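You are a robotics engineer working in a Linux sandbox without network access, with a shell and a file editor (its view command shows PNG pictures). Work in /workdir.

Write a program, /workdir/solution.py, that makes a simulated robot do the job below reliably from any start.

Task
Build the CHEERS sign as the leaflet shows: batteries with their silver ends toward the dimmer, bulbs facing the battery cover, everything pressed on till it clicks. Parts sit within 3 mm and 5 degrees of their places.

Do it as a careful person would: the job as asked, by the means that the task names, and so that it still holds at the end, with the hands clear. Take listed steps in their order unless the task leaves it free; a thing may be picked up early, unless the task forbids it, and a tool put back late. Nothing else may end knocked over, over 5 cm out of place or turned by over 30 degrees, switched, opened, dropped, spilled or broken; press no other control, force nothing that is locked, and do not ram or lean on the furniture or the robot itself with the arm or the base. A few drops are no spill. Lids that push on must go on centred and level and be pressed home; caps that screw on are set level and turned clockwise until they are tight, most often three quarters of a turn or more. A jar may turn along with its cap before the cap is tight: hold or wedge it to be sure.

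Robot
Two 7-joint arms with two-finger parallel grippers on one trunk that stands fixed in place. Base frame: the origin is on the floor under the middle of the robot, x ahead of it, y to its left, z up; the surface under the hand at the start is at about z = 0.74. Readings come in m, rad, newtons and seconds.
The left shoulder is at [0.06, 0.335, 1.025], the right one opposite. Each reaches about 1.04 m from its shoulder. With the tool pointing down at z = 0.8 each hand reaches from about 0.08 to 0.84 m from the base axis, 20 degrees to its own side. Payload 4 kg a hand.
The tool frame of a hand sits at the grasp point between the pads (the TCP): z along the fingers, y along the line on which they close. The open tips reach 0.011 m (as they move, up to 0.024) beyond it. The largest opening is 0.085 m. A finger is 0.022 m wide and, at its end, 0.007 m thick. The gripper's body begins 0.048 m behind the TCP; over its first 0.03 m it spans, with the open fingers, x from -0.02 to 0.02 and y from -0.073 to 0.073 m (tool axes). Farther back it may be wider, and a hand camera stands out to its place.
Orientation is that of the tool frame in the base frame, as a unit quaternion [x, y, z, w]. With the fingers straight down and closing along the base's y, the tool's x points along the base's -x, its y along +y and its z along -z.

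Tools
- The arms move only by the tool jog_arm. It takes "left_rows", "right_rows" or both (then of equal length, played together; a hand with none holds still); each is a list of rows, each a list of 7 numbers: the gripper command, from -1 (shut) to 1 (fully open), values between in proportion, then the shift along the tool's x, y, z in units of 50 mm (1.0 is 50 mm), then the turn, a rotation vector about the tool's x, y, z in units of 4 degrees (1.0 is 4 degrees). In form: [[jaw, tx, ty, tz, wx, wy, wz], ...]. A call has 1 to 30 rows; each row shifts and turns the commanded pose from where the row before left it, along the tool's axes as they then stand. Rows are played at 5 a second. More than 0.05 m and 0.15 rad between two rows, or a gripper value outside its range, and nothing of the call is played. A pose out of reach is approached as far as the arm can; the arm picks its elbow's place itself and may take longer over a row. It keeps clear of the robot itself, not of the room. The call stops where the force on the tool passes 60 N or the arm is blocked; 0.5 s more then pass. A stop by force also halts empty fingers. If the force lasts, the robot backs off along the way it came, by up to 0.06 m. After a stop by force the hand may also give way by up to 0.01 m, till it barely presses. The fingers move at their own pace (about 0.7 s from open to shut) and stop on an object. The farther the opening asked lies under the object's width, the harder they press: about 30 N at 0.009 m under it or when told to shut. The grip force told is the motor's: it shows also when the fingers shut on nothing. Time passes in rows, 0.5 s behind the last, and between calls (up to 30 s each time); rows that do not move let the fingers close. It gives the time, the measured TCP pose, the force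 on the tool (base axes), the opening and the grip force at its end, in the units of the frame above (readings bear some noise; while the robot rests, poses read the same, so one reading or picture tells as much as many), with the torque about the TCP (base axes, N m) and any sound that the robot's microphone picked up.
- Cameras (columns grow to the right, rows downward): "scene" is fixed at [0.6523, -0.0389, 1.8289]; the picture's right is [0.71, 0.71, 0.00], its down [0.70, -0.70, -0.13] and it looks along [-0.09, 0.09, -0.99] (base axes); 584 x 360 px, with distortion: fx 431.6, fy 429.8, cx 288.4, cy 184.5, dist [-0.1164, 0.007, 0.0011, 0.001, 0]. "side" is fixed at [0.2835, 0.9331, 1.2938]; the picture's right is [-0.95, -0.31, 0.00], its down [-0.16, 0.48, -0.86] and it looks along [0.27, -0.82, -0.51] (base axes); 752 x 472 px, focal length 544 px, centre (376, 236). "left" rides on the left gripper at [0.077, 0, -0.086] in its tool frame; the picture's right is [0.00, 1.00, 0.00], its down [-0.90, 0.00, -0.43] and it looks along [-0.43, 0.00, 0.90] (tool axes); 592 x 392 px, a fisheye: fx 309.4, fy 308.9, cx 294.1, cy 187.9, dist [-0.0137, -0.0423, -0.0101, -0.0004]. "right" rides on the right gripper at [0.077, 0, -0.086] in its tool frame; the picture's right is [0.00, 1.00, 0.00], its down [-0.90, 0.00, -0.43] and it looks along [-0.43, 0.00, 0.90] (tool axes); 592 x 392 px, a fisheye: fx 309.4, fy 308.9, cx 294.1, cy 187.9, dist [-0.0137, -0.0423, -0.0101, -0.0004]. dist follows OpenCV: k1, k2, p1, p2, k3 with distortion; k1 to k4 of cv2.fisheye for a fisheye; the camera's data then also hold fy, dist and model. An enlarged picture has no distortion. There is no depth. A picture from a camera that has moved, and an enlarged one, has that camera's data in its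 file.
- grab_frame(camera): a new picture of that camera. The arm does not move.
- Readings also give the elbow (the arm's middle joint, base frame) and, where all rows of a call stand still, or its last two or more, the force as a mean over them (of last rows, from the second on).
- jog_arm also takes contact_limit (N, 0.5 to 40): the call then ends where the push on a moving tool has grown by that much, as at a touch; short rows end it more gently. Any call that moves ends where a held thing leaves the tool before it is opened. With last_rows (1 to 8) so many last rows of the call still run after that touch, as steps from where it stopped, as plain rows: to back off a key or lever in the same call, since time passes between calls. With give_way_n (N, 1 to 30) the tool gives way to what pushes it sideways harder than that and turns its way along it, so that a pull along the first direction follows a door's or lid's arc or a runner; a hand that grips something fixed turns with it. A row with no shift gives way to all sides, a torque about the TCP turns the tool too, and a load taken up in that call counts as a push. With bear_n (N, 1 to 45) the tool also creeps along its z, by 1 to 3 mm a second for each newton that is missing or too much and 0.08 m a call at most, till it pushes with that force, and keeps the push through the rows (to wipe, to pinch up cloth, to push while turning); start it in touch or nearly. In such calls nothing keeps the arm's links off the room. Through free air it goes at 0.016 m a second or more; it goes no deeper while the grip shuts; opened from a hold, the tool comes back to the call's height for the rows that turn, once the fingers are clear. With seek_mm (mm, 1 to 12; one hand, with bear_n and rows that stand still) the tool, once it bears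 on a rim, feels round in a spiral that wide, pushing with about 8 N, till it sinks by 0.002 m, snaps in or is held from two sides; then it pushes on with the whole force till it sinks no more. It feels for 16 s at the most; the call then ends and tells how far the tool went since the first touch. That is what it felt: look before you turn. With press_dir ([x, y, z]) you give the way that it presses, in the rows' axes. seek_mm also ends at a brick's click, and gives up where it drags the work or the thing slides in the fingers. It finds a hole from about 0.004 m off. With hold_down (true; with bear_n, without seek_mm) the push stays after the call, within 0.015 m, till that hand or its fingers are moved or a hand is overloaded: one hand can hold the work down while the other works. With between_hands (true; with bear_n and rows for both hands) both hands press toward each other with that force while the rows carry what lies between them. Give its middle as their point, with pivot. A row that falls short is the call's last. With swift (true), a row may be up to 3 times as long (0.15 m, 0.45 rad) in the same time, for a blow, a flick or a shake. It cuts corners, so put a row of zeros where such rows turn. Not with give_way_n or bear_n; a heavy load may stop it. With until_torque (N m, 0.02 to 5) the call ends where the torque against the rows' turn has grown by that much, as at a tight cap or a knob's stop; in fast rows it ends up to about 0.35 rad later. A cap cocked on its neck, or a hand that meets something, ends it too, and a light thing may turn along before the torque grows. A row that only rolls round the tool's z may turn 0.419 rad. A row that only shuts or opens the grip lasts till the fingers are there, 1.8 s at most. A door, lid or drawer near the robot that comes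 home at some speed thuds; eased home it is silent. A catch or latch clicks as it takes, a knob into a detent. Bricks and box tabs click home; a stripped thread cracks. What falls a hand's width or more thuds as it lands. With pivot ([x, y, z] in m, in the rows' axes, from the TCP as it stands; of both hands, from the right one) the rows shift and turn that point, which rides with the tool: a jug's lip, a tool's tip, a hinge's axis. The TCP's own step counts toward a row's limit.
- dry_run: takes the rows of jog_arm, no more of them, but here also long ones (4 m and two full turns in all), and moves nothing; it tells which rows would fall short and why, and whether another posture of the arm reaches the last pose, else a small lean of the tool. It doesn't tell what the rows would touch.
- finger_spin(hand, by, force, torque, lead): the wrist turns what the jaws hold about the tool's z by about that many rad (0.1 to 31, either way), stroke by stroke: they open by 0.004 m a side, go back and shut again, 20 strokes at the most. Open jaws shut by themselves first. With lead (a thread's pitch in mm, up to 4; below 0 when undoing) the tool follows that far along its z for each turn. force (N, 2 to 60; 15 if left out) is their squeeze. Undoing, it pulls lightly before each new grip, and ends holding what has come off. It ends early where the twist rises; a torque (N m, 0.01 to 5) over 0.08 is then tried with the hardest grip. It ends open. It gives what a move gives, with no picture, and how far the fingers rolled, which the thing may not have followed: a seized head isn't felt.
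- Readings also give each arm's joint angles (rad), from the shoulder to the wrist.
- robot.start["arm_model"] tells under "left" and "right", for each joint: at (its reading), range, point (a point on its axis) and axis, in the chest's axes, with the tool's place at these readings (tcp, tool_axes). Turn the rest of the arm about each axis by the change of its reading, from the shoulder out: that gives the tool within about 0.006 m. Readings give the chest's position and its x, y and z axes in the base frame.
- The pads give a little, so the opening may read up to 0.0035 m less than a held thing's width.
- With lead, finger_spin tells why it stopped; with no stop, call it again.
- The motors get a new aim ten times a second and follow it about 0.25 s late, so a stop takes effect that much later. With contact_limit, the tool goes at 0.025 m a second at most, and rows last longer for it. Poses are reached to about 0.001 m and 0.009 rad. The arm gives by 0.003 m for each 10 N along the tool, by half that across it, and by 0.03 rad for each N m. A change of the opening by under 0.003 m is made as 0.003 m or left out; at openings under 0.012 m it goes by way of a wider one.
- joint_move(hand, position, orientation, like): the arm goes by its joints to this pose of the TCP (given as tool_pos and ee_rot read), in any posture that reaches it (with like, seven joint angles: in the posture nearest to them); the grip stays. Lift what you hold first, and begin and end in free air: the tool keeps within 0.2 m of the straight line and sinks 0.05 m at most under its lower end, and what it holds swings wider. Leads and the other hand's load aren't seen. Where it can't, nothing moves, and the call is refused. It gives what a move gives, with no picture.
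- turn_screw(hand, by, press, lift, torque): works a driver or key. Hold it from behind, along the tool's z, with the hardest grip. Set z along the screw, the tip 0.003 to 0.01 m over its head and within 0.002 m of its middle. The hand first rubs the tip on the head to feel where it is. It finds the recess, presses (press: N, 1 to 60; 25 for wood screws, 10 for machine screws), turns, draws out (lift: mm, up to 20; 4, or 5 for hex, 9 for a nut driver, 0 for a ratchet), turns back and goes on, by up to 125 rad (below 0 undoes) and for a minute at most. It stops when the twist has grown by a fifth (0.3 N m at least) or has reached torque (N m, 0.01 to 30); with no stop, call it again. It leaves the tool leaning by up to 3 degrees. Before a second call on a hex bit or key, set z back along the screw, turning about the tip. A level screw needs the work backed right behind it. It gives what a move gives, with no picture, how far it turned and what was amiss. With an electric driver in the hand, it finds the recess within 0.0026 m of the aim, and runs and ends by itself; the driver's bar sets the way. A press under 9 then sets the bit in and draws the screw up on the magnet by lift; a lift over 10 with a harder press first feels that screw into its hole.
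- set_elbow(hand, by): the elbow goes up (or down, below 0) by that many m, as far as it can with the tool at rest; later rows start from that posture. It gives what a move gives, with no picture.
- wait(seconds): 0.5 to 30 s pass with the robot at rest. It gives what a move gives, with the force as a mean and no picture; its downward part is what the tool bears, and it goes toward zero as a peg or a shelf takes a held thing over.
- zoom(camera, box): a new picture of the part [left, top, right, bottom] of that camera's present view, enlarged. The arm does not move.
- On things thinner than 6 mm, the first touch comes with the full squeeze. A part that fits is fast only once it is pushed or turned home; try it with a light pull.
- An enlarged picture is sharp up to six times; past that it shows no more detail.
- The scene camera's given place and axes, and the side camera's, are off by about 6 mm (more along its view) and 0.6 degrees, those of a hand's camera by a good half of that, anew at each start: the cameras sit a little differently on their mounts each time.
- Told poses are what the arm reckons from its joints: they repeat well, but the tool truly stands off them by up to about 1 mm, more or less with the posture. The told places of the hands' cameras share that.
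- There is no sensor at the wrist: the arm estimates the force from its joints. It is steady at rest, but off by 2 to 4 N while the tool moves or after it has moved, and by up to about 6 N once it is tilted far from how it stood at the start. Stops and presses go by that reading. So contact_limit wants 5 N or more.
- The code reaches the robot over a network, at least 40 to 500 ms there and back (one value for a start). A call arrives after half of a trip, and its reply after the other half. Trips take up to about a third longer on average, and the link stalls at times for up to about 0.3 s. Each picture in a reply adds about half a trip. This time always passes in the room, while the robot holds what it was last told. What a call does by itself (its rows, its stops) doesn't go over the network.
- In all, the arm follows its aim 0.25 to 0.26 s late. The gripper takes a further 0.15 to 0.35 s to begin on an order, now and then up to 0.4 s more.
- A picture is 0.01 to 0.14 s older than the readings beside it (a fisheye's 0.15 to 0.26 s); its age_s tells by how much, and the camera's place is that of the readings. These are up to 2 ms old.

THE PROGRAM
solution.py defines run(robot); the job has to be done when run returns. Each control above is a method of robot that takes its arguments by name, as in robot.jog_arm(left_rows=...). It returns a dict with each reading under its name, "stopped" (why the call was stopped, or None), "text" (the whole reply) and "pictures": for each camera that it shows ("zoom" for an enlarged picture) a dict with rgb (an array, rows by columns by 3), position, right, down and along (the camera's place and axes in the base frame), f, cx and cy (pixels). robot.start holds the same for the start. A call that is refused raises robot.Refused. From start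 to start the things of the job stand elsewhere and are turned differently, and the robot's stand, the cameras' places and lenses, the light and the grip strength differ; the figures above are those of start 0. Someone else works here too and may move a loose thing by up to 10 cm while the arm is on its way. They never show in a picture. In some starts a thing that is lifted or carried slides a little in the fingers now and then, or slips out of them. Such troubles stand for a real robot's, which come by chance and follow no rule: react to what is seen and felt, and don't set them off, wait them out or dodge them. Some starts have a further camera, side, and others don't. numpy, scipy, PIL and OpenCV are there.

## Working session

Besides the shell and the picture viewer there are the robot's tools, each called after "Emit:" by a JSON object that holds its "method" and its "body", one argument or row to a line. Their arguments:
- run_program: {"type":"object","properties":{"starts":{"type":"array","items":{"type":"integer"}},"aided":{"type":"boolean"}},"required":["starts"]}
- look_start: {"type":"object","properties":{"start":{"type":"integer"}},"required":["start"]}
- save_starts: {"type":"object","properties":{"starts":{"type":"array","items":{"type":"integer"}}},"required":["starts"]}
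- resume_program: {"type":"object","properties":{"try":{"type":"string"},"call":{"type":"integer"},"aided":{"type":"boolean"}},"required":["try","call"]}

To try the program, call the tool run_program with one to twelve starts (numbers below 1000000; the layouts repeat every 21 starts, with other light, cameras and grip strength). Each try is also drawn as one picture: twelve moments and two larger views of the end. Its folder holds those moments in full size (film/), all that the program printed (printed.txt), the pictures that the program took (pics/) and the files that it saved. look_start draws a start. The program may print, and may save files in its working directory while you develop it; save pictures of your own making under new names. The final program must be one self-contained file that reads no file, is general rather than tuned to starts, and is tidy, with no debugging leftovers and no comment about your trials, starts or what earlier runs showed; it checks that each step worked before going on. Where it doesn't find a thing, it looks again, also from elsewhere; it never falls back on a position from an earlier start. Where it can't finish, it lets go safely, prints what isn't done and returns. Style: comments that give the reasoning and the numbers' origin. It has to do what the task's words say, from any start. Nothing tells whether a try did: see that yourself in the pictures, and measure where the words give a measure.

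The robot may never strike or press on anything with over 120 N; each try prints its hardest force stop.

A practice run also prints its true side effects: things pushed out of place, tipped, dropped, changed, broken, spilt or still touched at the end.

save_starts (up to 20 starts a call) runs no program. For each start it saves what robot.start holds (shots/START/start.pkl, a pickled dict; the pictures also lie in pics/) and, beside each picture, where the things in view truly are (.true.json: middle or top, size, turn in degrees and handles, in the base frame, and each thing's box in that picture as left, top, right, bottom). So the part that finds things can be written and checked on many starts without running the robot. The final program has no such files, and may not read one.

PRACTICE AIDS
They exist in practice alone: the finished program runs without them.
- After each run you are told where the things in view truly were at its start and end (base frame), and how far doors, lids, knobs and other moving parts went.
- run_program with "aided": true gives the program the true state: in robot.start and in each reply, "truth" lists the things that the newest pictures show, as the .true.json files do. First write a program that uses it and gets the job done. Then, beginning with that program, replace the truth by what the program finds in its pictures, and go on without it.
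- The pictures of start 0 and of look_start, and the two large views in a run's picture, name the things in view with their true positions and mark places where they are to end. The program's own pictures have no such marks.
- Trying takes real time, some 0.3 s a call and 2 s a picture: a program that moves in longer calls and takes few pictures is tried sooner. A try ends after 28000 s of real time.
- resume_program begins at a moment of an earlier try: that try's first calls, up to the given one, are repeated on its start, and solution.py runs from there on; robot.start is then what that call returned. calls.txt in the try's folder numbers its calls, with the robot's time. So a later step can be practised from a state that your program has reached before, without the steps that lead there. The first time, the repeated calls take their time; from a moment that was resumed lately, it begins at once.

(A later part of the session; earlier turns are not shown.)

```bash
cd /workdir && cat src/p4* src/p5*
```

```text
def centroid(blob):
    return np.argwhere(blob).mean(0)[::-1]


def crossing(rays):
    """The point that is nearest to some rays, each given by its origin and its direction."""
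    across = [np.eye(3) - np.outer(along, along) / (along @ along) for _, along in rays]
    return np.linalg.lstsq(sum(across), sum(part @ origin for part, (origin, _) in zip(across, rays)))[0]


def sighted_leaflet(first, second, base):
    """The leaflet, from its print as matched between two views; None if it isn't seen."""
    sift = cv2.SIFT_create(3000)
    (marks_1, looks_1), (marks_2, looks_2) = (
        sift.detectAndCompute(np.clip(180 * view.rgb.mean(2), 0, 255).astype(np.uint8),
                              (~view.blind).astype(np.uint8)) for view in (first, second))
    if min(len(marks_1), len(marks_2)) < 2:
        return None
    points = []
    for match, runner_up in cv2.BFMatcher().knnMatch(looks_1, looks_2, k=2):
        if match.distance < 0.8 * runner_up.distance:
            eyes = np.array([view.camera[:3, 3] for view in (first, second)])
            rays = np.array([first.ray(marks_1[match.queryIdx].pt), second.ray(marks_2[match.trainIdx].pt)])
            lengths = np.linalg.lstsq(np.c_[rays[0], -rays[1]], eyes[1] - eyes[0])[0]
            ends = eyes + lengths[:, None] * rays
            if norm(ends[0] - ends[1]) < 3:
                points.append(ends.mean(0) - base.pose[:3, 3])
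    # It stands behind the base, and is the only thing there that is higher than the parts.
    x, y, z = np.reshape(points, (-1, 3)).T
    foot = x - z * np.tan(np.radians(27))
    keep = (z > 35) & (z < 280) & (foot > 120) & (foot < 450) & (abs(y) < 400)
    for tolerance in (50, 25, 12):
        if keep.sum() < 12:
            return None
        line = np.polyfit(y[keep], foot[keep], 1)
        keep &= abs(np.polyval(line, y) - foot) < tolerance
    level = y + line[0] * z * np.tan(np.radians(27))
    middle = np.percentile(level[keep], (1, 99)).mean()
    return Thing("leaflet", shift(*base.pose[:2, 3], TABLE_Z) @ shift(np.polyval(line, middle), middle)
                 @ turn("z", -90 - np.degrees(np.arctan(line[0]))))


class Table:
    """What is known about the things on the table. Every picture brings it up to date."""

    # The least and greatest area, in mm2, of a blob that is followed up: from about a third of
    # the thing's own, to several things in a heap. Large cream blobs are just light on the table.
    AREAS = {TAN: (1500, 9000), YELLOW: (400, 15000), GREEN: (350, 6000), BLUE: (180, 2500),
             BLACK: (2200, 16000), CREAM: (130, 700)}
    # Matches as View.judge() gives them: a right pose scores about 0.9, a wrong one under 0.5.
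    SURE, LIKELY = 0.8, 0.6

    def __init__(self, kinds):
        self.wanted = Counter(kinds)   # the parts that are still to be fitted
        self.things = []
        self.base = None
        self.carried = None   # the thing that is in a hand
        self.last_seen = {}   # for each kind, where one went missing
        self.puzzles = []     # colour and place of each blob that nothing explains well

    def loose(self, kind=None):
        return [thing for thing in self.things if thing.kind in PINCHES and thing.seat is None
                and kind in (None, thing.kind)]

    def lacking(self):
        """The kinds of which fewer are known than are still wanted."""
        return self.wanted - Counter(thing.kind for thing in self.loose() if thing.match > self.LIKELY)

    def forget(self, thing):
        self.things.remove(thing)
        self.last_seen[thing.kind] = thing.middle

    def fix(self, thing, seat):
        """From now on a part rides with the base. The batteries vanish under their cover."""
        thing.seat, thing.match = seat, 1
        self.wanted[thing.kind] -= 1
        if thing.kind == "cover":
            self.things = [other for other in self.things if other.kind != "battery"]
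        self.carry_fitted()

    def carry_fitted(self):
        for thing in self.things:
            if thing.seat is not None:
                thing.pose = self.base.pose @ thing.seat

    def find_base(self, view):
        """Take the base from a view that shows all of it. Returns whether it was there."""
        for blob in self.blobs(view, view.colours == BROWN, (8000, 70000), whole=False)[:3]:
            evidence = np.where(view.blind, UNKNOWN, view.colours).astype(np.uint8)
            _, base = best_matches(view, evidence, blob, {"base": RESTS["base"]})[0]
            scene = [base] + [replace(thing, pose=base.pose @ thing.seat)
                              for thing in self.things if thing.seat is not None]
            adjust([view], scene, [Freedom(base, shift(*base.middle), (30, 30, 5, 0, 0, 10))],
                   (15, 10, 6, 3, 2))
            in_sight, match = view.judge(base, scene)
            if in_sight > 0.7 and match > self.LIKELY:
                if self.base is None:
                    self.base = base
                    self.things.append(base)
                self.base.pose = raised(base.pose, TABLE_Z - base.pose[2, 3])
                self.carry_fitted()
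                return True
        return False

    def follow_base(self, view):
        """Measure the base again where it shows. Returns False if it has gone from its place."""
        grazing = slant(view.camera) > 50   # its varnish then mirrors the room
        if grazing or view.distance(self.base) > 600 or view.judge(self.base, self.things)[0] < 0.08:
            return True
        before = self.base.pose
        adjust([view], self.things, [sliding(self.base, 4, 1)], (9, 5, 3, 1.5, 1))
        in_sight, match = view.judge(self.base, self.things)
        if match < self.LIKELY:
            self.base.pose = before
        self.carry_fitted()
        return match > 0.5 or in_sight < 0.12

    def update(self, view):
        """Measure the loose things in sight, forget those that have gone, and add new ones."""
        doubted = []
        for thing in sorted(self.things, key=view.distance):
            if (thing.kind not in COLOURS or thing.seat is not None or thing is self.carried
                    or not self.well_placed(view, thing.middle) or view.judge(thing, self.things)[0] < 0.7):
                continue
            pose, match = thing.pose, thing.match
            self.measure(view, thing, (6, 16))
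            if thing.match < self.LIKELY:
                thing.pose = pose
                if view.presence(thing, self.things) < 0.3:
                    self.forget(thing)
                    continue
            if not view.shows_whole(thing):
                thing.match = max(thing.match, match)
            elif thing.match < self.SURE:
                self.things.remove(thing)
                doubted.append(thing)
        known, counts = len(self.things), self.wanted + Counter(["rest"])
        for colour, kinds in SOUGHT.items():
            kinds = [kind for kind in kinds if counts[kind]]
            # Light and shade can mimic the knob and the cover, so they are sought only while in doubt.
            if kinds and not (colour in (CREAM, BLACK) and any(it.match > 0.75 for it in self.loose(*kinds))):
                self.discover(view, colour, kinds)
        # What fits poorly is kept, as something is there, unless a thing that fits clearly better has
        # been found in its place, in a view that can tell the two apart.
        newcomers = self.things[known:]
        for thing in doubted:
            rivals = [new for new in newcomers if new in self.things
                      and norm(new.middle - thing.middle) < 0.6 * min(LENGTHS[new.kind], LENGTHS[thing.kind])]
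            firm = thing.sided and thing.match > self.LIKELY
            if not any(new.match > thing.match + 0.05 and (new.sided or not firm) for new in rivals):
                self.things = [other for other in self.things if other not in rivals] + [thing]
        # A doubtful thing that is one more than the kit has is a mistake.
        for thing in sorted(self.things, key=lambda thing: -thing.match):
            if thing.kind in COLOURS and thing.seat is None:
                counts[thing.kind] -= 1
                if counts[thing.kind] < 0 and thing.match < 0.72 and thing is not self.carried:
                    self.things.remove(thing)

    @staticmethod
    def well_placed(view, point):
        """Near enough, and seen steeply enough, to tell a part by its outline."""
        line = view.camera[:3, 3] - point
        return norm(line) < 600 and line[2] > (0.45 if norm(line) < 280 else 0.6) * norm(line)

    def measure(self, view, thing, reaches=(6,)):
        """Fit a thing to a view, seeking its edges within each of the reaches (in mm) till it fits
        well. One picture tells heights and slopes badly, so the thing is taken to lie flat on what
        is under it, till several views show otherwise."""
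        on_base = not thing.askew and self.settle(view, thing)
        start, fits = thing.pose, []
        for reach in reaches:
            thing.pose = start
            adjust([view], self.things, [sliding(thing)], [span for span in (16, 10, 6, 3, 1.5, 1) if span <= reach])
            fits.append((view.judge(thing, self.things)[1], thing.pose))
            if fits[0][0] > self.SURE:
                break
        thing.match, thing.pose = max(fits, key=lambda fit: fit[0])
        # Little is flat on the base, and a knob on its side looks alike whichever way it points.
        if on_base or thing.kind == "knob" and abs(thing.pose[2, 2]) < 0.5:
            thing.match = min(thing.match, 0.7)
        if thing.match > self.LIKELY:
            self.tell_side(view, thing)

    @staticmethod
    def tell_side(view, thing):
        """The views vote on which way round a thing is; the nearer one is, the more it counts."""
        thing.sided += view.right_way_round(thing) * (200 / view.distance(thing)) ** 2
        if thing.sided < 0:
            thing.pose, thing.sided = thing.pose @ REVERSALS[thing.kind], -thing.sided

    def support(self, thing):
        """The height of what a thing is over: the table, the cell rest or the base."""
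        for height, kind in ((BASE_TOP, "base"), (BOUNDS["rest"][2, 1], "rest")):
            for other in self.things:
                if other.kind == kind and thing.kind != "rest":
                    points = carry(inv(other.pose) @ thing.pose, thing_skin(thing.kind))
                    if (abs(points[:, :2]) < BOUNDS[kind][:2, 1] - 3).all(1).mean() > 0.12:
                        return height
        return 0

    def settle(self, view, thing):
        """Move a thing onto its support along the line of sight, so that it keeps its place in the
        picture. Returns whether that is the base."""
        line, floor = view.camera[:3, 3] - thing.middle, self.support(thing)
        thing.pose = shift(*line * (TABLE_Z + floor - thing.bottom) / line[2]) @ thing.pose
        return floor == BASE_TOP

    def blobs(self, view, mask, areas, whole=True):
        """Patches of a mask that lie on the table, the largest first."""
        _, labels, stats, centres = cv2.connectedComponentsWithStats(opened(mask, 3).astype(np.uint8))
        found = []
        for label in 1 + np.argsort(-stats[1:, cv2.CC_STAT_AREA]):
            spot = view.ground(centres[label], TABLE_Z + 12)
            stretch = norm(view.ray(centres[label])) ** 3   # of areas toward the picture's edge
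            area = stats[label, cv2.CC_STAT_AREA] * (norm(spot - view.camera[:3, 3]) / view.focal) ** 2 / stretch
            if areas[0] < area < areas[1] and (self.base is None or self.covers(spot)):
                blob = labels == label
                if not whole or self.well_placed(view, spot) and not (blob & view.fringe).any():
                    found.append(blob)
        return found

    def covers(self, point):
        """The table's top reaches about 350 before the base and 660 to each side. What stands
        more than 380 behind it is out of reach, and no part of the kit."""
        x, y = point[:2] - self.base.pose[:2, 3]
        return -340 < x < 380 and abs(y) < 640

    def evidence(self, view, colour):
        """The picture's colours, with UNKNOWN wherever the known things account for them. Only the
        base and the rest are so dull that black or cream on them means anything."""
        drawn, owners = view.drawing(self.things)
        beneath = [i for i, thing in enumerate(self.things)
                   if thing.kind in ("base", "rest") or colour not in (BLACK, CREAM)]
        covered = (np.isin(owners, beneath) & ~grown(np.isin(drawn, (colour, BRASS, UNKNOWN)), 3)
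                   & ~LOOKALIKES[drawn, view.colours] | (drawn == BROWN) & (view.colours == BLACK))
        return np.where(grown(owners != 255, 2) & ~covered, UNKNOWN, view.colours).astype(np.uint8)

    def discover(self, view, colour, kinds):
        tried = np.zeros_like(view.blind)
        for _ in range(12):
            evidence = self.evidence(view, colour)
            blobs = self.blobs(view, (evidence == colour) & ~tried, self.AREAS[colour])
            if not blobs:
                return
            best, best_merit = None, 0
            for score, thing in best_matches(view, evidence, blobs[0], {kind: RESTS[kind] for kind in kinds})[:5]:
                if score > best_merit:
                    self.things.append(thing)
                    self.measure(view, thing)
                    in_sight = view.judge(thing, self.things)[0]
                    self.things.remove(thing)
                    if in_sight > 0.6 and thing.match > self.LIKELY and score * thing.match > best_merit:
                        best, best_merit = thing, score * thing.match
            if best:
                self.things.append(best)
            else:
                tried |= blobs[0]
            if not best or best.match < self.SURE:
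                self.puzzles.append((colour, view.ground(centroid(blobs[0]), TABLE_Z + BASE_TOP)))

    def reconstruct(self, views, kind, place):
        """Make out a thing in any pose at all, from views of a place from different sides."""
        colour = COLOURS[kind]
        doubted = [thing for thing in self.loose() if COLOURS[thing.kind] == colour
                   and thing.match < self.SURE and norm(thing.middle - place) < 50]
        self.things = [thing for thing in self.things if thing not in doubted]
        sightings = []
        for view in views:
            evidence = self.evidence(view, colour)
            blobs = self.blobs(view, evidence == colour, np.multiply(self.AREAS[colour], (0.4, 2)), whole=False)
            blobs = [blob for blob in blobs if norm(view.ground(centroid(blob), place[2]) - place) < 70]
            if blobs:
                sightings.append((view, evidence, blobs[0]))
        candidates = list(doubted)
        if len(sightings) > 1:
            middle = crossing([(view.camera[:3, 3], view.ray(centroid(blob))) for view, _, blob in sightings])
            level = shift(z=np.clip(middle[2] - TABLE_Z, 7, 100))
            poses = {kind: [level @ pose @ shift(*-BOUNDS[kind].mean(1)) for pose in attitudes(kind)]}
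            for sighting in sorted(sightings, key=lambda sighting: -sighting[2].sum())[:2]:
                candidates += [thing for _, thing in best_matches(*sighting, poses, 16)[:8]]
        for thing in candidates:
            scene = self.things + [thing]
            adjust(views, scene, [Freedom(thing, shift(*thing.middle), (8, 8, 8, 15, 15, 15))], (9, 6, 4, 2, 1.5))
            shares, matches = np.transpose([view.judge(thing, scene) for view in views])
            thing.match = shares @ matches / max(shares.sum(), 1.2)
        best = max(candidates, key=lambda thing: thing.match, default=None)
        if best and best.match > self.LIKELY:
            self.things.append(best)
            for view in views:
                self.tell_side(view, best)
            self.lay_flat(best)
        for thing in self.loose(kind):
            thing.examined |= norm(thing.middle - place) < 50 or thing is best

    def lay_flat(self, thing):
        """Within 3 mm at its ends, or 5 degrees, of lying flat, a thing does lie flat."""
        thing.askew, tolerance = True, max(5, np.degrees(6 / LENGTHS[thing.kind]))
        for rest, twin in itertools.product(RESTS[thing.kind], twins(thing.kind)):
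            up = (thing.pose @ twin)[2, :3]
            if angle(up, rest[2, :3]) < tolerance and thing.bottom < TABLE_Z + 3:
                yaw = untwist(thing.pose @ twin @ inv(rest))[5]
                thing.pose, thing.askew = shift(*thing.middle[:2], TABLE_Z) @ turn("z", yaw) @ rest, False
                return


# ------------------------------------------------------------------------------------------
# An arm: its geometry, and the robot's controls in terms of poses.
# ------------------------------------------------------------------------------------------

class Setback(Exception):
    """A step did not work; the job looks again and plans anew."""


class Impasse(Exception):
    """Nothing is left to try."""


@dataclass
class Mount:
    pose: np.ndarray   # a camera's, in the tool's frame


class Arm:
    # The left arm as robot.start["arm_model"] describes it; the right arm is its mirror image.
    SHOULDER = np.array([60.0, 330.0, 1025.0])
    UPPER_ARM = np.array([0.0, 11.8, 420.8])
    FOREARM = np.array([0.0, -13.0, 314.3])
    HAND = 309.5
    # The joints' ranges, less 0.2 rad for jog_arm to work in. The elbow (4th) and the wrist
    # (6th) also stay a little bent, since a straight one can't follow a line.
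    LOWEST = np.array([-2.85, -2.0, -2.85, 0.35, -2.85, 0.3, -2.85])
    HIGHEST = np.array([2.85, 2.0, 2.85, 2.33, 2.85, 1.88, 2.85])
    SWIVELS = np.linspace(-1.2, 1.2, 13)   # the third joint's angles that are tried

    def __init__(self, robot, side):
        self.robot, self.side = robot, side
        self.mirror = np.diag([1.0, 1.0 if side == "left" else -1.0, 1.0, 1.0])
        self.shoulder = self.mirror[:3, :3] @ self.SHOULDER
        self.opening = 85.0    # as last asked for
        self.clicked = False   # whether a click has been heard since this was last cleared
        self.note(robot.start)
        picture = robot.start["pictures"][side]
        camera = shift(*1000 * np.array(picture["position"]))
        camera[:3, :3] = Rotation.from_matrix(np.c_[picture["right"], picture["down"], picture["along"]]).as_matrix()
        self.mount = Mount(inv(self.pose) @ camera)

    def note(self, reply):
        self.pose = shift(*1000 * np.array(reply[f"{self.side}_tool_pos"]))
        self.pose[:3, :3] = Rotation.from_quat(reply[f"{self.side}_ee_rot"]).as_matrix()
        self.joints = np.array(reply[f"{self.side}_joint angles"])
        self.width = 1000 * reply[f"{self.side}_width"]
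        self.clicked |= bool(re.search(r"^heard.*(snap|click)", reply.get("text", ""), re.MULTILINE))
        return reply

    def chain(self, joints):
        """For rows of joint angles: the tool's poses, and ten points along the arm's links."""
        q = np.atleast_2d(joints).T
        upper = spin(2, -q[0]) @ spin(1, q[1])
        lower = upper @ spin(2, q[2]) @ spin(1, q[3])
        tools = np.tile(np.eye(4), (q.shape[1], 1, 1))
        tools[:, :3, :3] = lower @ spin(2, q[4]) @ spin(1, q[5]) @ spin(2, q[6] + np.pi)
        links = np.stack([upper @ self.UPPER_ARM, lower @ self.FOREARM, self.HAND * tools[:, :3, 2]], 1)
        points = self.SHOULDER + np.clip(np.arange(10)[:, None] / 3 - np.arange(3), 0, 1) @ links
        tools[:, :3, 3] = points[:, -1]
        return self.mirror @ tools @ self.mirror, points @ self.mirror[:3, :3]

    def postures(self, tool):
        """Joint angles that give a tool pose, a row for each of SWIVELS; nan where none do."""
        tool, q3 = self.mirror @ tool @ self.mirror, self.SWIVELS
        wrist = tool[:3, 3] - self.HAND * tool[:3, 2] - self.SHOULDER
        (_, a1, l1), (_, a2, l2) = self.UPPER_ARM, self.FOREARM
        # The wrist's distance fixes the elbow, its height the second joint, its bearing the first.
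        straight, aside = 2 * l1 * l2, 2 * a1 * l2 * np.sin(q3)
        rest = wrist @ wrist - a1 ** 2 - a2 ** 2 - l1 ** 2 - l2 ** 2 - 2 * a1 * a2 * np.cos(q3)
        with np.errstate(invalid="ignore"):
            q4 = np.arctan2(aside, straight) + np.arccos(rest / np.hypot(straight, aside))
            elbow = spin(2, q3) @ spin(1, q4)
            span = elbow @ self.FOREARM + self.UPPER_ARM
            q2 = np.arccos(wrist[2] / np.hypot(span[:, 0], span[:, 2])) - np.arctan2(span[:, 0], span[:, 2])
        span = np.einsum("nij,nj->ni", spin(1, q2), span)
        q1 = np.arctan2(span[:, 1], span[:, 0]) - np.arctan2(wrist[1], wrist[0])
        hand = np.swapaxes(spin(2, -q1) @ spin(1, q2) @ elbow, 1, 2) @ tool[:3, :3]
        joints = np.c_[q1, q2, q3, q4, np.arctan2(hand[:, 1, 2], hand[:, 0, 2]),
                       np.arccos(np.clip(hand[:, 2, 2], -1, 1)), np.arctan2(-hand[:, 2, 1], hand[:, 2, 0])]
        joints[~((joints > self.LOWEST) & (joints < self.HIGHEST)).all(1)] = np.nan
        return joints

    def solids(self, whole):
        """What of this arm can block a camera's view: the fingers alone, or all of it."""
        tip = fingertip(self.width)
        boxes = finger_boxes(self.width, tip) + hand_boxes(self.width, tip)[:None if whole else 3]
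        solids = [carry(self.pose, block(*box)) for box in boxes]
        if whole:
            points, cube = self.chain(self.joints)[1][0], block(*[(-60, 60)] * 3)
            solids += [np.vstack([a + cube, b + cube]) for a, b in zip(points[:8], points[1:9])]
        return solids

    def play(self, steps, **options):
        """Rows from steps of three shifts in mm and a turn in degrees, in the tool's axes."""
        rows = [[self.opening / 42.5 - 1, *np.divide(step, (50, 50, 50, 4, 4, 4))] for step in steps]
        return self.note(self.robot.jog_arm(**{f"{self.side}_rows": np.array(rows).tolist()}, **options))

    def jog(self, goal, stride=20.0, **options):
        """Go straight to a pose, from the measured one, in rows of about stride mm."""
        way = untwist(inv(self.pose) @ goal)
        count = int(np.clip(np.ceil(max(norm(way[:3]) / stride, norm(way[3:]) / 5)), 1, 30))
        turned = Rotation.from_rotvec(np.outer(np.arange(count) / -count, way[3:]), degrees=True)
        return self.play(np.c_[turned.apply(way[:3]), np.tile(way[3:], (count, 1))] / count, **options)

    def swing(self, joints):
        """Go to a posture by turning all joints evenly. With a load, joint_move refuses some long
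        ways but takes their halves."""
        tool = self.chain(joints)[0][0]
        try:
            return self.note(self.robot.joint_move(
                hand=self.side, position=(tool[:3, 3] / 1000).tolist(),
                orientation=Rotation.from_matrix(tool[:3, :3]).as_quat().tolist(), like=joints.tolist()))
        except self.robot.Refused:
            if abs(joints - self.joints).max() < 0.3:
                raise
        reply = self.swing((self.joints + joints) / 2)
        return reply if reply["stopped"] else self.swing(joints)

    def set_opening(self, opening):
        self.opening = float(np.clip(opening, 0, 85))
        self.play([np.zeros(6)])

    def press(self, force, **options):
        """Push straight down for 2 s."""
        self.play(np.zeros((10, 6)), bear_n=force, press_dir=(-self.pose[2, :3]).tolist(), **options)
```

```bash
cd /workdir && cat src/p6*
```

```text
# ------------------------------------------------------------------------------------------
# Planning: how a part is held, by which hand, and where it is put down on the way.
# ------------------------------------------------------------------------------------------

@dataclass(frozen=True)
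class Pinch:
    """Two opposite faces of a part that the pads can close on."""
    middle: tuple       # between the pads, in the part's frame
    axis: int           # along which the fingers close
    width: float
    depths: tuple       # how far the tips may reach past the middle, the best first
    cost: float = 0     # of using it rather than the surest one
    fitting: float = 0  # the tool's greatest slant when fitting the part; 0: only for carrying
    leeway: float = 7   # how far from the middle the pads may then be


def figure_pinches(height, shoulders, spines, waist=0):
    return [Pinch((waist, -0.7, 50), 1, 17.5, (10,), fitting=20),   # bulbs and back
            Pinch((0, 0, 13), 0, 47, (8, 3.5, 1.5)),            # the foot's ends, to stand it up
            Pinch((0, 0, shoulders), 0, 44, (7, 4, 1), 2),
            *[Pinch((x, 0, height / 2), 2, height, (7, 4, 1), 2.5) for x in spines]]


# The holder leaves a gap of 28 for a finger of 22, so a battery goes in with little slant.
PINCHES = {
    **{kind: figure_pinches(76, 58, (0,)) for kind in "ESR"},
    "C": figure_pinches(76, 58, (0,), waist=-8),   # its middle is empty
    "H": figure_pinches(76, 58, (-14, 14)),
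    "shamrock": figure_pinches(72.5, 44, (0,)),
    "battery": [Pinch((0, 0, 0), 1, 14, (5.3, 4, 2.5), fitting=10, leeway=2.5),
                *[Pinch((0, 0, z), 1, 14, (5.3, 4, 2.5), abs(z) / 12) for z in (-16, -8, 8, 16)],
                *[Pinch((0, y, 0.3), 2, 50, (5.3, 3.5, 1.8), 2 + abs(y) / 5) for y in (-5, 0, 5)]],
    "cover": [Pinch((0, 0, 14), 1, 31, (8, 4), fitting=20),
              *[Pinch((x, 0, 14), 1, 31, (8, 4), 1) for x in (-45, 45)]],
    "knob": [Pinch((0, 0, 10), 1, 22.4, (7, 4, 2), fitting=28),
             *[Pinch((0, 0, z), 1, 22.4, (3, 1.5), 1) for z in (4, 13)]],   # to turn it over
}


@lru_cache(maxsize=None)
def gripper_skin(opening, width):
    """Points on the gripper. The fingers are as long as when they have closed to width; the
    hand's boxes are 4 larger all round, which its coarser points need."""
    tip = fingertip(width)
    return np.vstack([skin(*box, 3) for box in finger_boxes(opening, tip)]
                     + [skin(*(np.sort(box) + (-4, 4)), 10) for box in hand_boxes(opening, tip)])


@lru_cache(maxsize=None)
def thing_skin(kind):
    return skin(*BOUNDS[kind], 8)


class Relief:
    """The height of whatever is on the table, on a 1 mm grid, widened by a margin. Since the
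    hand comes and goes straight down and up, a pose that is above the relief can be reached."""
    CORNER = np.array([0, -800])

    def __init__(self, things, margin, under=None):
        self.height = np.full((1200, 1800), TABLE_Z, np.float32) if under is None else under.height.copy()
        for thing in things:
            for _, corners in SHAPES[thing.kind]:
                corners = carry(thing.pose, corners)
                hull = cv2.convexHull(np.round(corners[:, :2] - self.CORNER)[:, ::-1].astype(np.int32))
                left, top = np.maximum(hull.min((0, 1)) - margin - 1, 0)
                right, bottom = np.maximum(hull.max((0, 1)) + margin + 2, 0)
                window = self.height[top:bottom, left:right]
                if window.size:
                    patch = cv2.fillConvexPoly(np.zeros(window.shape, np.uint8), hull - (left, top), 1)
                    window[grown(patch, margin) & (window < corners[:, 2].max())] = corners[:, 2].max()

    def clearance(self, poses, points):
        points = carry(poses, points)
        row, column = np.moveaxis((points[..., :2] - self.CORNER + 0.5).astype(int), -1, 0)
        return (points[..., 2] - self.height[row.clip(0, 1199), column.clip(0, 1799)]).min()


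@dataclass
class Grasp:
    arm: Arm
    thing: Thing
    pinch: Pinch
    opening: float       # of the fingers, while they come and go
    tool: np.ndarray     # the tool's pose when it closes
    grip: np.ndarray     # the thing's pose in the tool's frame
    joints: np.ndarray = None   # the posture above it
    cost: float = 0
    skim: float = 1.5    # the tips' least height over what lies below: poses are good to about 1
    trusted: bool = True   # the grip is known well enough for fitting

    def can_fit(self, seat):
        """The pads must push it in about straight, and near enough to where they were meant to."""
        tool, off_centre = seat @ inv(self.grip), carry(self.grip, np.array(self.pinch.middle, float))[0, 0]
        return (self.trusted and slant(tool) < self.pinch.fitting and abs(tool[2, 1]) < 0.12
                and abs(off_centre) < self.pinch.leeway)

    def can_set_down(self, rest):
        """Beyond about 60 degrees of slant the boxes on the wrist touch the table."""
        tool = rest @ inv(self.grip)
        return slant(tool) < 63 and abs(tool[2, 1]) < 0.3 and carry(tool, self.skin)[:, 2].min() > self.skim

    @property
    def skin(self):
        return gripper_skin(self.opening, self.pinch.width)

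    @property
    def laden_skin(self):
        return np.vstack([self.skin, carry(self.grip, thing_skin(self.thing.kind))])


@dataclass
class Move:
    grasp: Grasp
    target: np.ndarray   # the thing's pose at the end
    joints: np.ndarray   # the posture above that
    final: bool          # the target is the thing's seat, not a stop on the table
    cost: float


class Planner:
    # Room left round other things, and between each open pad and the part: ample if it can be had.
    # The third figure is the greatest cost of a pinch that is allowed: a tight spot is the lesser evil.
    CARE = ((9, 7, 1.9), (4, 5, 1.9), (2, 3.5, 1.9), (4, 5, 9), (2, 3.5, 9), (1, 2.5, 9))
    HOVER = 65    # above a grasp; the tips then clear a standing figure, and the camera sees it
    # The idle arm waits with its hand 260 before its shoulder and 250 over the table.
    PARKED = np.array([0, -0.05, 0, 2.1, 0, 1.09, 0])

    def __init__(self, arms, table):
        self.arms, self.table = arms, table
        # Where something has gone wrong in the present step: grasps, and spots to put a thing down.
        self.spoilt_tools, self.spoilt_spots = [], []

    def aversion(self, tool):
        """A cost that makes a second try differ from the first, and rules out a third alike."""
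        alike = sum(norm(tool[:3, 3] - other[:3, 3]) < 15 and np.trace(tool.T[:3, :3] @ other[:3, :3]) > 2.96
                    for other in self.spoilt_tools)   # that trace means 11 degrees
        return 3 * alike if alike < 2 else np.inf

    def other(self, arm):
        return self.arms[1 - self.arms.index(arm)]

    def room(self, arm, joints, idle):
        """The room that postures have to spare, between the links' middle lines and: the other
        arm, the columns under the shoulders, and the table's ends (a wall may stand 100 beyond)."""
        links, others = arm.chain(joints)[1][:, 2:], self.other(arm).chain(idle)[1][0]
        room = np.minimum(norm(links[:, :, None] - others).min((1, 2)) - 220, links[:, 4:, 0].min(1) - 230)
        if self.table.base:
            room = np.minimum(room, 635 - abs(links[..., 1] - self.table.base.pose[1, 3]).max(1))
        return room

    @staticmethod
    def strain(joints, start):
        """Low for an elbow that is up and bent, a wrist that isn't twisted, and a short way."""
        return (joints[..., 2] ** 2 + 0.3 * joints[..., 4] ** 2 + 3 * np.maximum(0.7 - joints[..., 3], 0)
                + 0.25 * abs(joints - start).max(-1))

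    def posture(self, arm, tool, lift=0.0, start=None):
        """The best posture at lift above a tool pose from which the arm can go down to it."""
        if norm(tool[:3, 3] - arm.HAND * tool[:3, 2] - arm.shoulder) > 730:
            return None
        low, high = arm.postures(tool), arm.postures(raised(tool, lift))
        fits = abs(low - high).max(1) < 1
        if fits.any():
            fits &= np.minimum(self.room(arm, low, self.PARKED), self.room(arm, high, self.PARKED)) > 0
        strain = np.where(fits, self.strain(high, arm.joints if start is None else start), np.inf)
        return high[np.argmin(strain)] if fits.any() else None

    def airspace(self, without=None):
        """The relief that a travelling hand keeps above."""
        return Relief([thing for thing in self.table.things if thing is not without], 14)

    def lift(self, tool, points, airspace):
        return max(self.HOVER, 20 - airspace.clearance(tool, points))

    def way(self, arm, goal, points, airspace):
        """Postures that lead to the goal: straight there if that is free, else with the arm
        raised at the shoulder, else by ever wider detours."""
        ends, up = np.array([arm.joints, goal]), -np.eye(7)[1]
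        dice = np.random.default_rng(0)
        detours = [[], *(ends + rise * up for rise in (0.08, 0.16, 0.28)),
                   *(np.clip(ends + 0.25 * up + dice.normal(0, spread, (2, 7)), arm.LOWEST, arm.HIGHEST)
                     for spread in np.linspace(0.05, 0.6, 600))]
        # A start that is already too close may be left, but must not get any worse.
        idle = self.other(arm).joints
        least_height = min(10, airspace.clearance(arm.chain(arm.joints)[0], points) - 1)
        least_room = min(-25, self.room(arm, arm.joints, idle)[0] - 5)
        for detour in detours:
            way = [arm.joints, *detour, goal]
            path = np.vstack([np.linspace(a, b, 3 + int(abs(b - a).max() / 0.03)) for a, b in zip(way, way[1:])])
            if (self.room(arm, path, idle).min() > least_room
                    and airspace.clearance(arm.chain(path)[0], points[::3]) > least_height):
                return [stop for a, b in zip(way, way[1:]) for stop in self.legs(arm, a, b)]
        raise Setback("there is no free way for the arm")

    def legs(self, arm, start, goal):
        """joint_move takes the even way only if the tool stays near the straight line (200 aside,
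        50 under), so a way is halved till it does, with room to spare."""
        places = arm.chain(np.linspace(start, goal, 21))[0][:, :3, 3]
        if (norm(places - np.linspace(places[0], places[-1], 21)).max() < 130
                and places[:, 2].min() > places[[0, -1], 2].min() - 30):
            return [goal]
        return self.legs(arm, start, (start + goal) / 2) + self.legs(arm, (start + goal) / 2, goal)

    def viewpoint(self, arm, point, distance, yaw, look_ahead):
        """A posture from which the hand's camera sees a point: as nearly as can be from the
        given distance, with the given yaw and that many degrees off the vertical."""
        airspace, wishes = self.airspace(), itertools.product(range(-180, 180, 20), range(-20, 41, 10))
        for more_yaw, more_ahead in sorted(wishes, key=lambda wish: abs(wish[0]) + 2 * abs(wish[1])):
            # The camera sits at (77, 0, -86) and looks 25.5 degrees off the fingers.
            tool = turn("z", yaw + more_yaw) @ turn("y", 25.5 - look_ahead - more_ahead) @ DOWN
            tool = shift(*point) @ tool @ turn("y", -25.5) @ shift(z=-distance) @ turn("y", 25.5) \
                @ shift(-77, 0, 86)
            joints = self.posture(arm, tool)
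            if joints is not None and airspace.clearance(tool, gripper_skin(85, 0)) > 25:
                return joints
        return None

    def holds(self, thing, pinches):
        """(cost, pinch, tool pose at the pinch's middle, the thing's pose once it is held) for each way
        of coming at a thing from above. The tool may swing about the closing line, and lean sideways
        a little to reach farther. A thin thing then rights itself; a wide one jams as it lay."""
        for pinch, twin, side in itertools.product(pinches, twins(thing.kind), (1, -1)):
            pose = thing.pose @ twin
            across = side * pose[:3, pinch.axis]
            if abs(across[2]) > 0.7 or side < 0 and thing.kind in SYMMETRY:
                continue
            along = np.cross(across, (0, 0, -1)) / norm(across[:2])
            frame = shift(*carry(pose, np.array(pinch.middle, float))[0])
            frame[:3, :3] = np.c_[along, across, np.cross(along, across)]
            leans = (0,) if thing.kind == "knob" else (0, 6, -6, 11, -11, 16, -16)
            for swing, lean in itertools.product((0, 8, 16, 24, 33, 42, 52), leans):
                leaning = frame @ turn("x", lean)
                held = leaning @ inv(frame) @ pose if pinch.width < 20 else pose
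                cost = pinch.cost + (swing / 30) ** 2 + abs(lean) / 3 + 3 * abs(across[2])
                for pitch in {swing, -swing}:
                    yield cost, pinch, leaning @ turn("y", pitch), held

    def grasps(self, thing, pinches, gap, relief, airspace, useful):
        """The grasps that are free and within reach, the best first. useful(grasp) sorts out
        those that are of no use afterwards."""
        found = []
        for cost, pinch, middle, held in sorted(self.holds(thing, pinches), key=lambda hold: hold[0]):
            if len(found) > 12 and cost > min(grasp.cost for grasp in found) + 2:
                break
            # The last resort, for a thing far off, is to hold it by the lower corner of slanted pads.
            corner = min(pinch.depths[0] - 11 * abs(middle[2, 0]), pinch.depths[-1])
            for arm in self.arms:
                if norm(middle[:3, 3] - (arm.HAND + 20) * middle[:3, 2] - arm.shoulder) > 740:
                    continue
                for depth in pinch.depths + (corner,) * (gap == self.CARE[-1][1]):
                    tool = middle @ shift(z=depth - fingertip(pinch.width))
                    grasp = Grasp(arm, thing, pinch, min(pinch.width + 2 * gap, 85), tool, inv(tool) @ held,
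                                  trusted=not thing.askew)
                    if useful(grasp) and relief.clearance(grasp.tool, grasp.skin) > grasp.skim:
                        lift = self.lift(grasp.tool, grasp.laden_skin, airspace)
                        grasp.joints = self.posture(arm, grasp.tool, lift)
                        if grasp.joints is not None and self.aversion(grasp.tool) < np.inf:
                            grasp.cost = cost + self.aversion(grasp.tool) + self.strain(grasp.joints, arm.joints)
                            found.append(grasp)
                        break
        return sorted(found, key=lambda grasp: grasp.cost)

    def refresh(self, grasp, planned):
        """Carry a grasp over from the pose that it was planned for to the thing's latest one."""
        thing = grasp.thing
        tool = min((thing.pose @ twin @ inv(planned) @ grasp.tool for twin in twins(thing.kind)),
                   key=lambda tool: norm(untwist(inv(grasp.tool) @ tool)))
        change = untwist(inv(grasp.tool) @ tool)
        relief = Relief(self.table.things, 1)
        if (norm(change[:3]) > 12 or norm(change[3:]) > 8 or relief.clearance(tool, grasp.skin) < 0.5
                or self.posture(grasp.arm, tool) is None):
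            raise Setback(f"the {thing.kind} lies otherwise than was thought")
        grasp.tool = tool

    def placings(self, grasp, targets, relief, airspace, final):
        """The moves that bring a grasped thing to some of these poses, the easiest first."""
        moves = []
        for target in targets:
            tool = target @ inv(grasp.grip)
            if relief.clearance(tool, grasp.skin) > grasp.skim:
                lift = self.lift(tool, grasp.laden_skin, airspace)
                joints = self.posture(grasp.arm, tool, lift, grasp.joints)
                if joints is not None:
                    cost = grasp.cost + self.strain(joints, grasp.joints)
                    moves.append(Move(grasp, target, joints, final, cost))
        return sorted(moves, key=lambda move: move.cost)

    def stops(self, kind, rest, near, airspace):
        """For each free spot before or beside the base, the poses that a thing can take there."""
        base = self.table.base.pose[:3, 3]
        spots = [np.array([x, y]) for x in base[0] + np.arange(-240, 1, 30)
                 for y in base[1] + np.arange(-440, 441, 40) if x > 330]
        spots = [spot for spot in spots if all(norm(spot - other) > 80 for other in self.spoilt_spots[-3:])]
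        for spot in sorted(spots, key=lambda spot: norm((spot - (base[0] - 160, near)) * (1.5, 1))):
            poses = [shift(*spot, TABLE_Z) @ turn("z", yaw) @ rest for yaw in range(0, 360, 30)]
            poses = [pose for pose in poses if airspace.clearance(pose, thing_skin(kind)) > -5]
            if poses:
                yield poses

    def surroundings(self, thing, margin):
        """Reliefs of all other things: for the fingers, for travelling, and for fitting (there the
        fingers belong close to the base, and to the neighbours)."""
        others = [other for other in self.table.things if other is not thing]
        return (Relief(others, margin), self.airspace(thing),
                Relief([other for other in others if other is not self.table.base], 2))

    def route(self, thing, seat, moves, care, around, held=None, tried=None):
        """The first of so many moves that bring a thing to its seat, or None. With no seat, any
        free spot will do. held is the grasp if the thing is in a hand already. tried counts the
        stops that are followed up: where 60 lead nowhere, thousands more would only take time."""
        (_, gap, dearest), (others, airspace, on_base) = care, around
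        tried = tried or itertools.count()

        def grasps(pinches, useful):
            if held:
                return [held] if held.pinch in pinches and useful(held) else []
            pinches = [pinch for pinch in pinches if pinch.cost <= dearest]
            return self.grasps(thing, pinches, gap, Relief([thing], 1, others), airspace, useful)

        if moves == 1 and seat is not None:
            found, seats = [], [seat @ twin for twin in twins(thing.kind)]
            for grasp in grasps([pinch for pinch in PINCHES[thing.kind] if pinch.fitting],
                                lambda grasp: grasp.can_fit(seat)):
                if not found or grasp.cost < min(move.cost for move in found):
                    found += self.placings(grasp, seats, on_base, airspace, True)
            return min(found, key=lambda move: move.cost, default=None)
        # The move before the fitting leaves the thing the way up in which it is fitted. Any other
        # leaves it as it lies, or as it hangs in the hand if that is all that can be done.
        rests = sorted(RESTS[thing.kind], key=lambda rest: -rest[2, :3] @ thing.pose[2, :3])
        if moves == 2:
            rests = RESTS[thing.kind][:1]
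        elif not held:
            rests = rests[:1]
        elif seat is None:
            rests += lying(thing.kind, DOWN @ shift(*-held.grip[:3, 3]) @ held.grip)
        near = thing.middle[1] if seat is None else (thing.middle[1] + 2 * seat[1, 3]) / 3
        for rest in rests:
            found = grasps(PINCHES[thing.kind], lambda grasp: grasp.can_set_down(rest))
            for i, grasp in enumerate(found):
                if sum(earlier.arm is grasp.arm for earlier in found[:i]) > 2:
                    continue
                for poses in itertools.islice(self.stops(thing.kind, rest, near, airspace), 40):
                    for move in self.placings(grasp, poses, others, airspace, False)[:4]:
                        there = Thing(thing.kind, move.target)
                        if next(tried) > 60:
                            return None
                        if seat is None or self.route(there, seat, moves - 1, care, around, tried=tried):
                            return move
        return None

    def onward(self, held, seat):
        """The move for a thing that is in the hand already."""
        goals = [(seat, moves) for moves in (1, 2, 3) if seat is not None] + [(None, 1)]
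        for (seat, moves), care in itertools.product(goals, self.CARE[:2]):
            if move := self.route(held.thing, seat, moves, care, self.surroundings(held.thing, care[0]), held):
                return move
        return None

    def plan(self, kind, seat):
        """The next move toward having a thing of this kind on its seat, or None."""
        known = sorted((thing for thing in self.table.loose() if thing.match > Table.LIKELY),
                       key=lambda thing: (thing.match < 0.72, norm(thing.middle - seat[:3, 3])))
        things, counts = [thing for thing in known if thing.kind == kind], (1, 2, 3)
        # What has fallen on the base is in the way, and is cleared off first.
        if fallen := [thing for thing in known if self.table.support(thing) == BASE_TOP]:
            things, counts, seat = fallen, (1,), None
        for care, moves, thing in itertools.product(self.CARE, counts, things):
            if move := self.route(thing, seat, moves, care, self.surroundings(thing, care[0])):
                return move
        # It is hemmed in: a neighbour has to go.
        for care, thing, other in itertools.product(self.CARE, things, known):
            if other is not thing and norm(other.middle - thing.middle) < 110:
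                if move := self.route(other, None, 1, care, self.surroundings(other, care[0])):
                    return move
        return None
```

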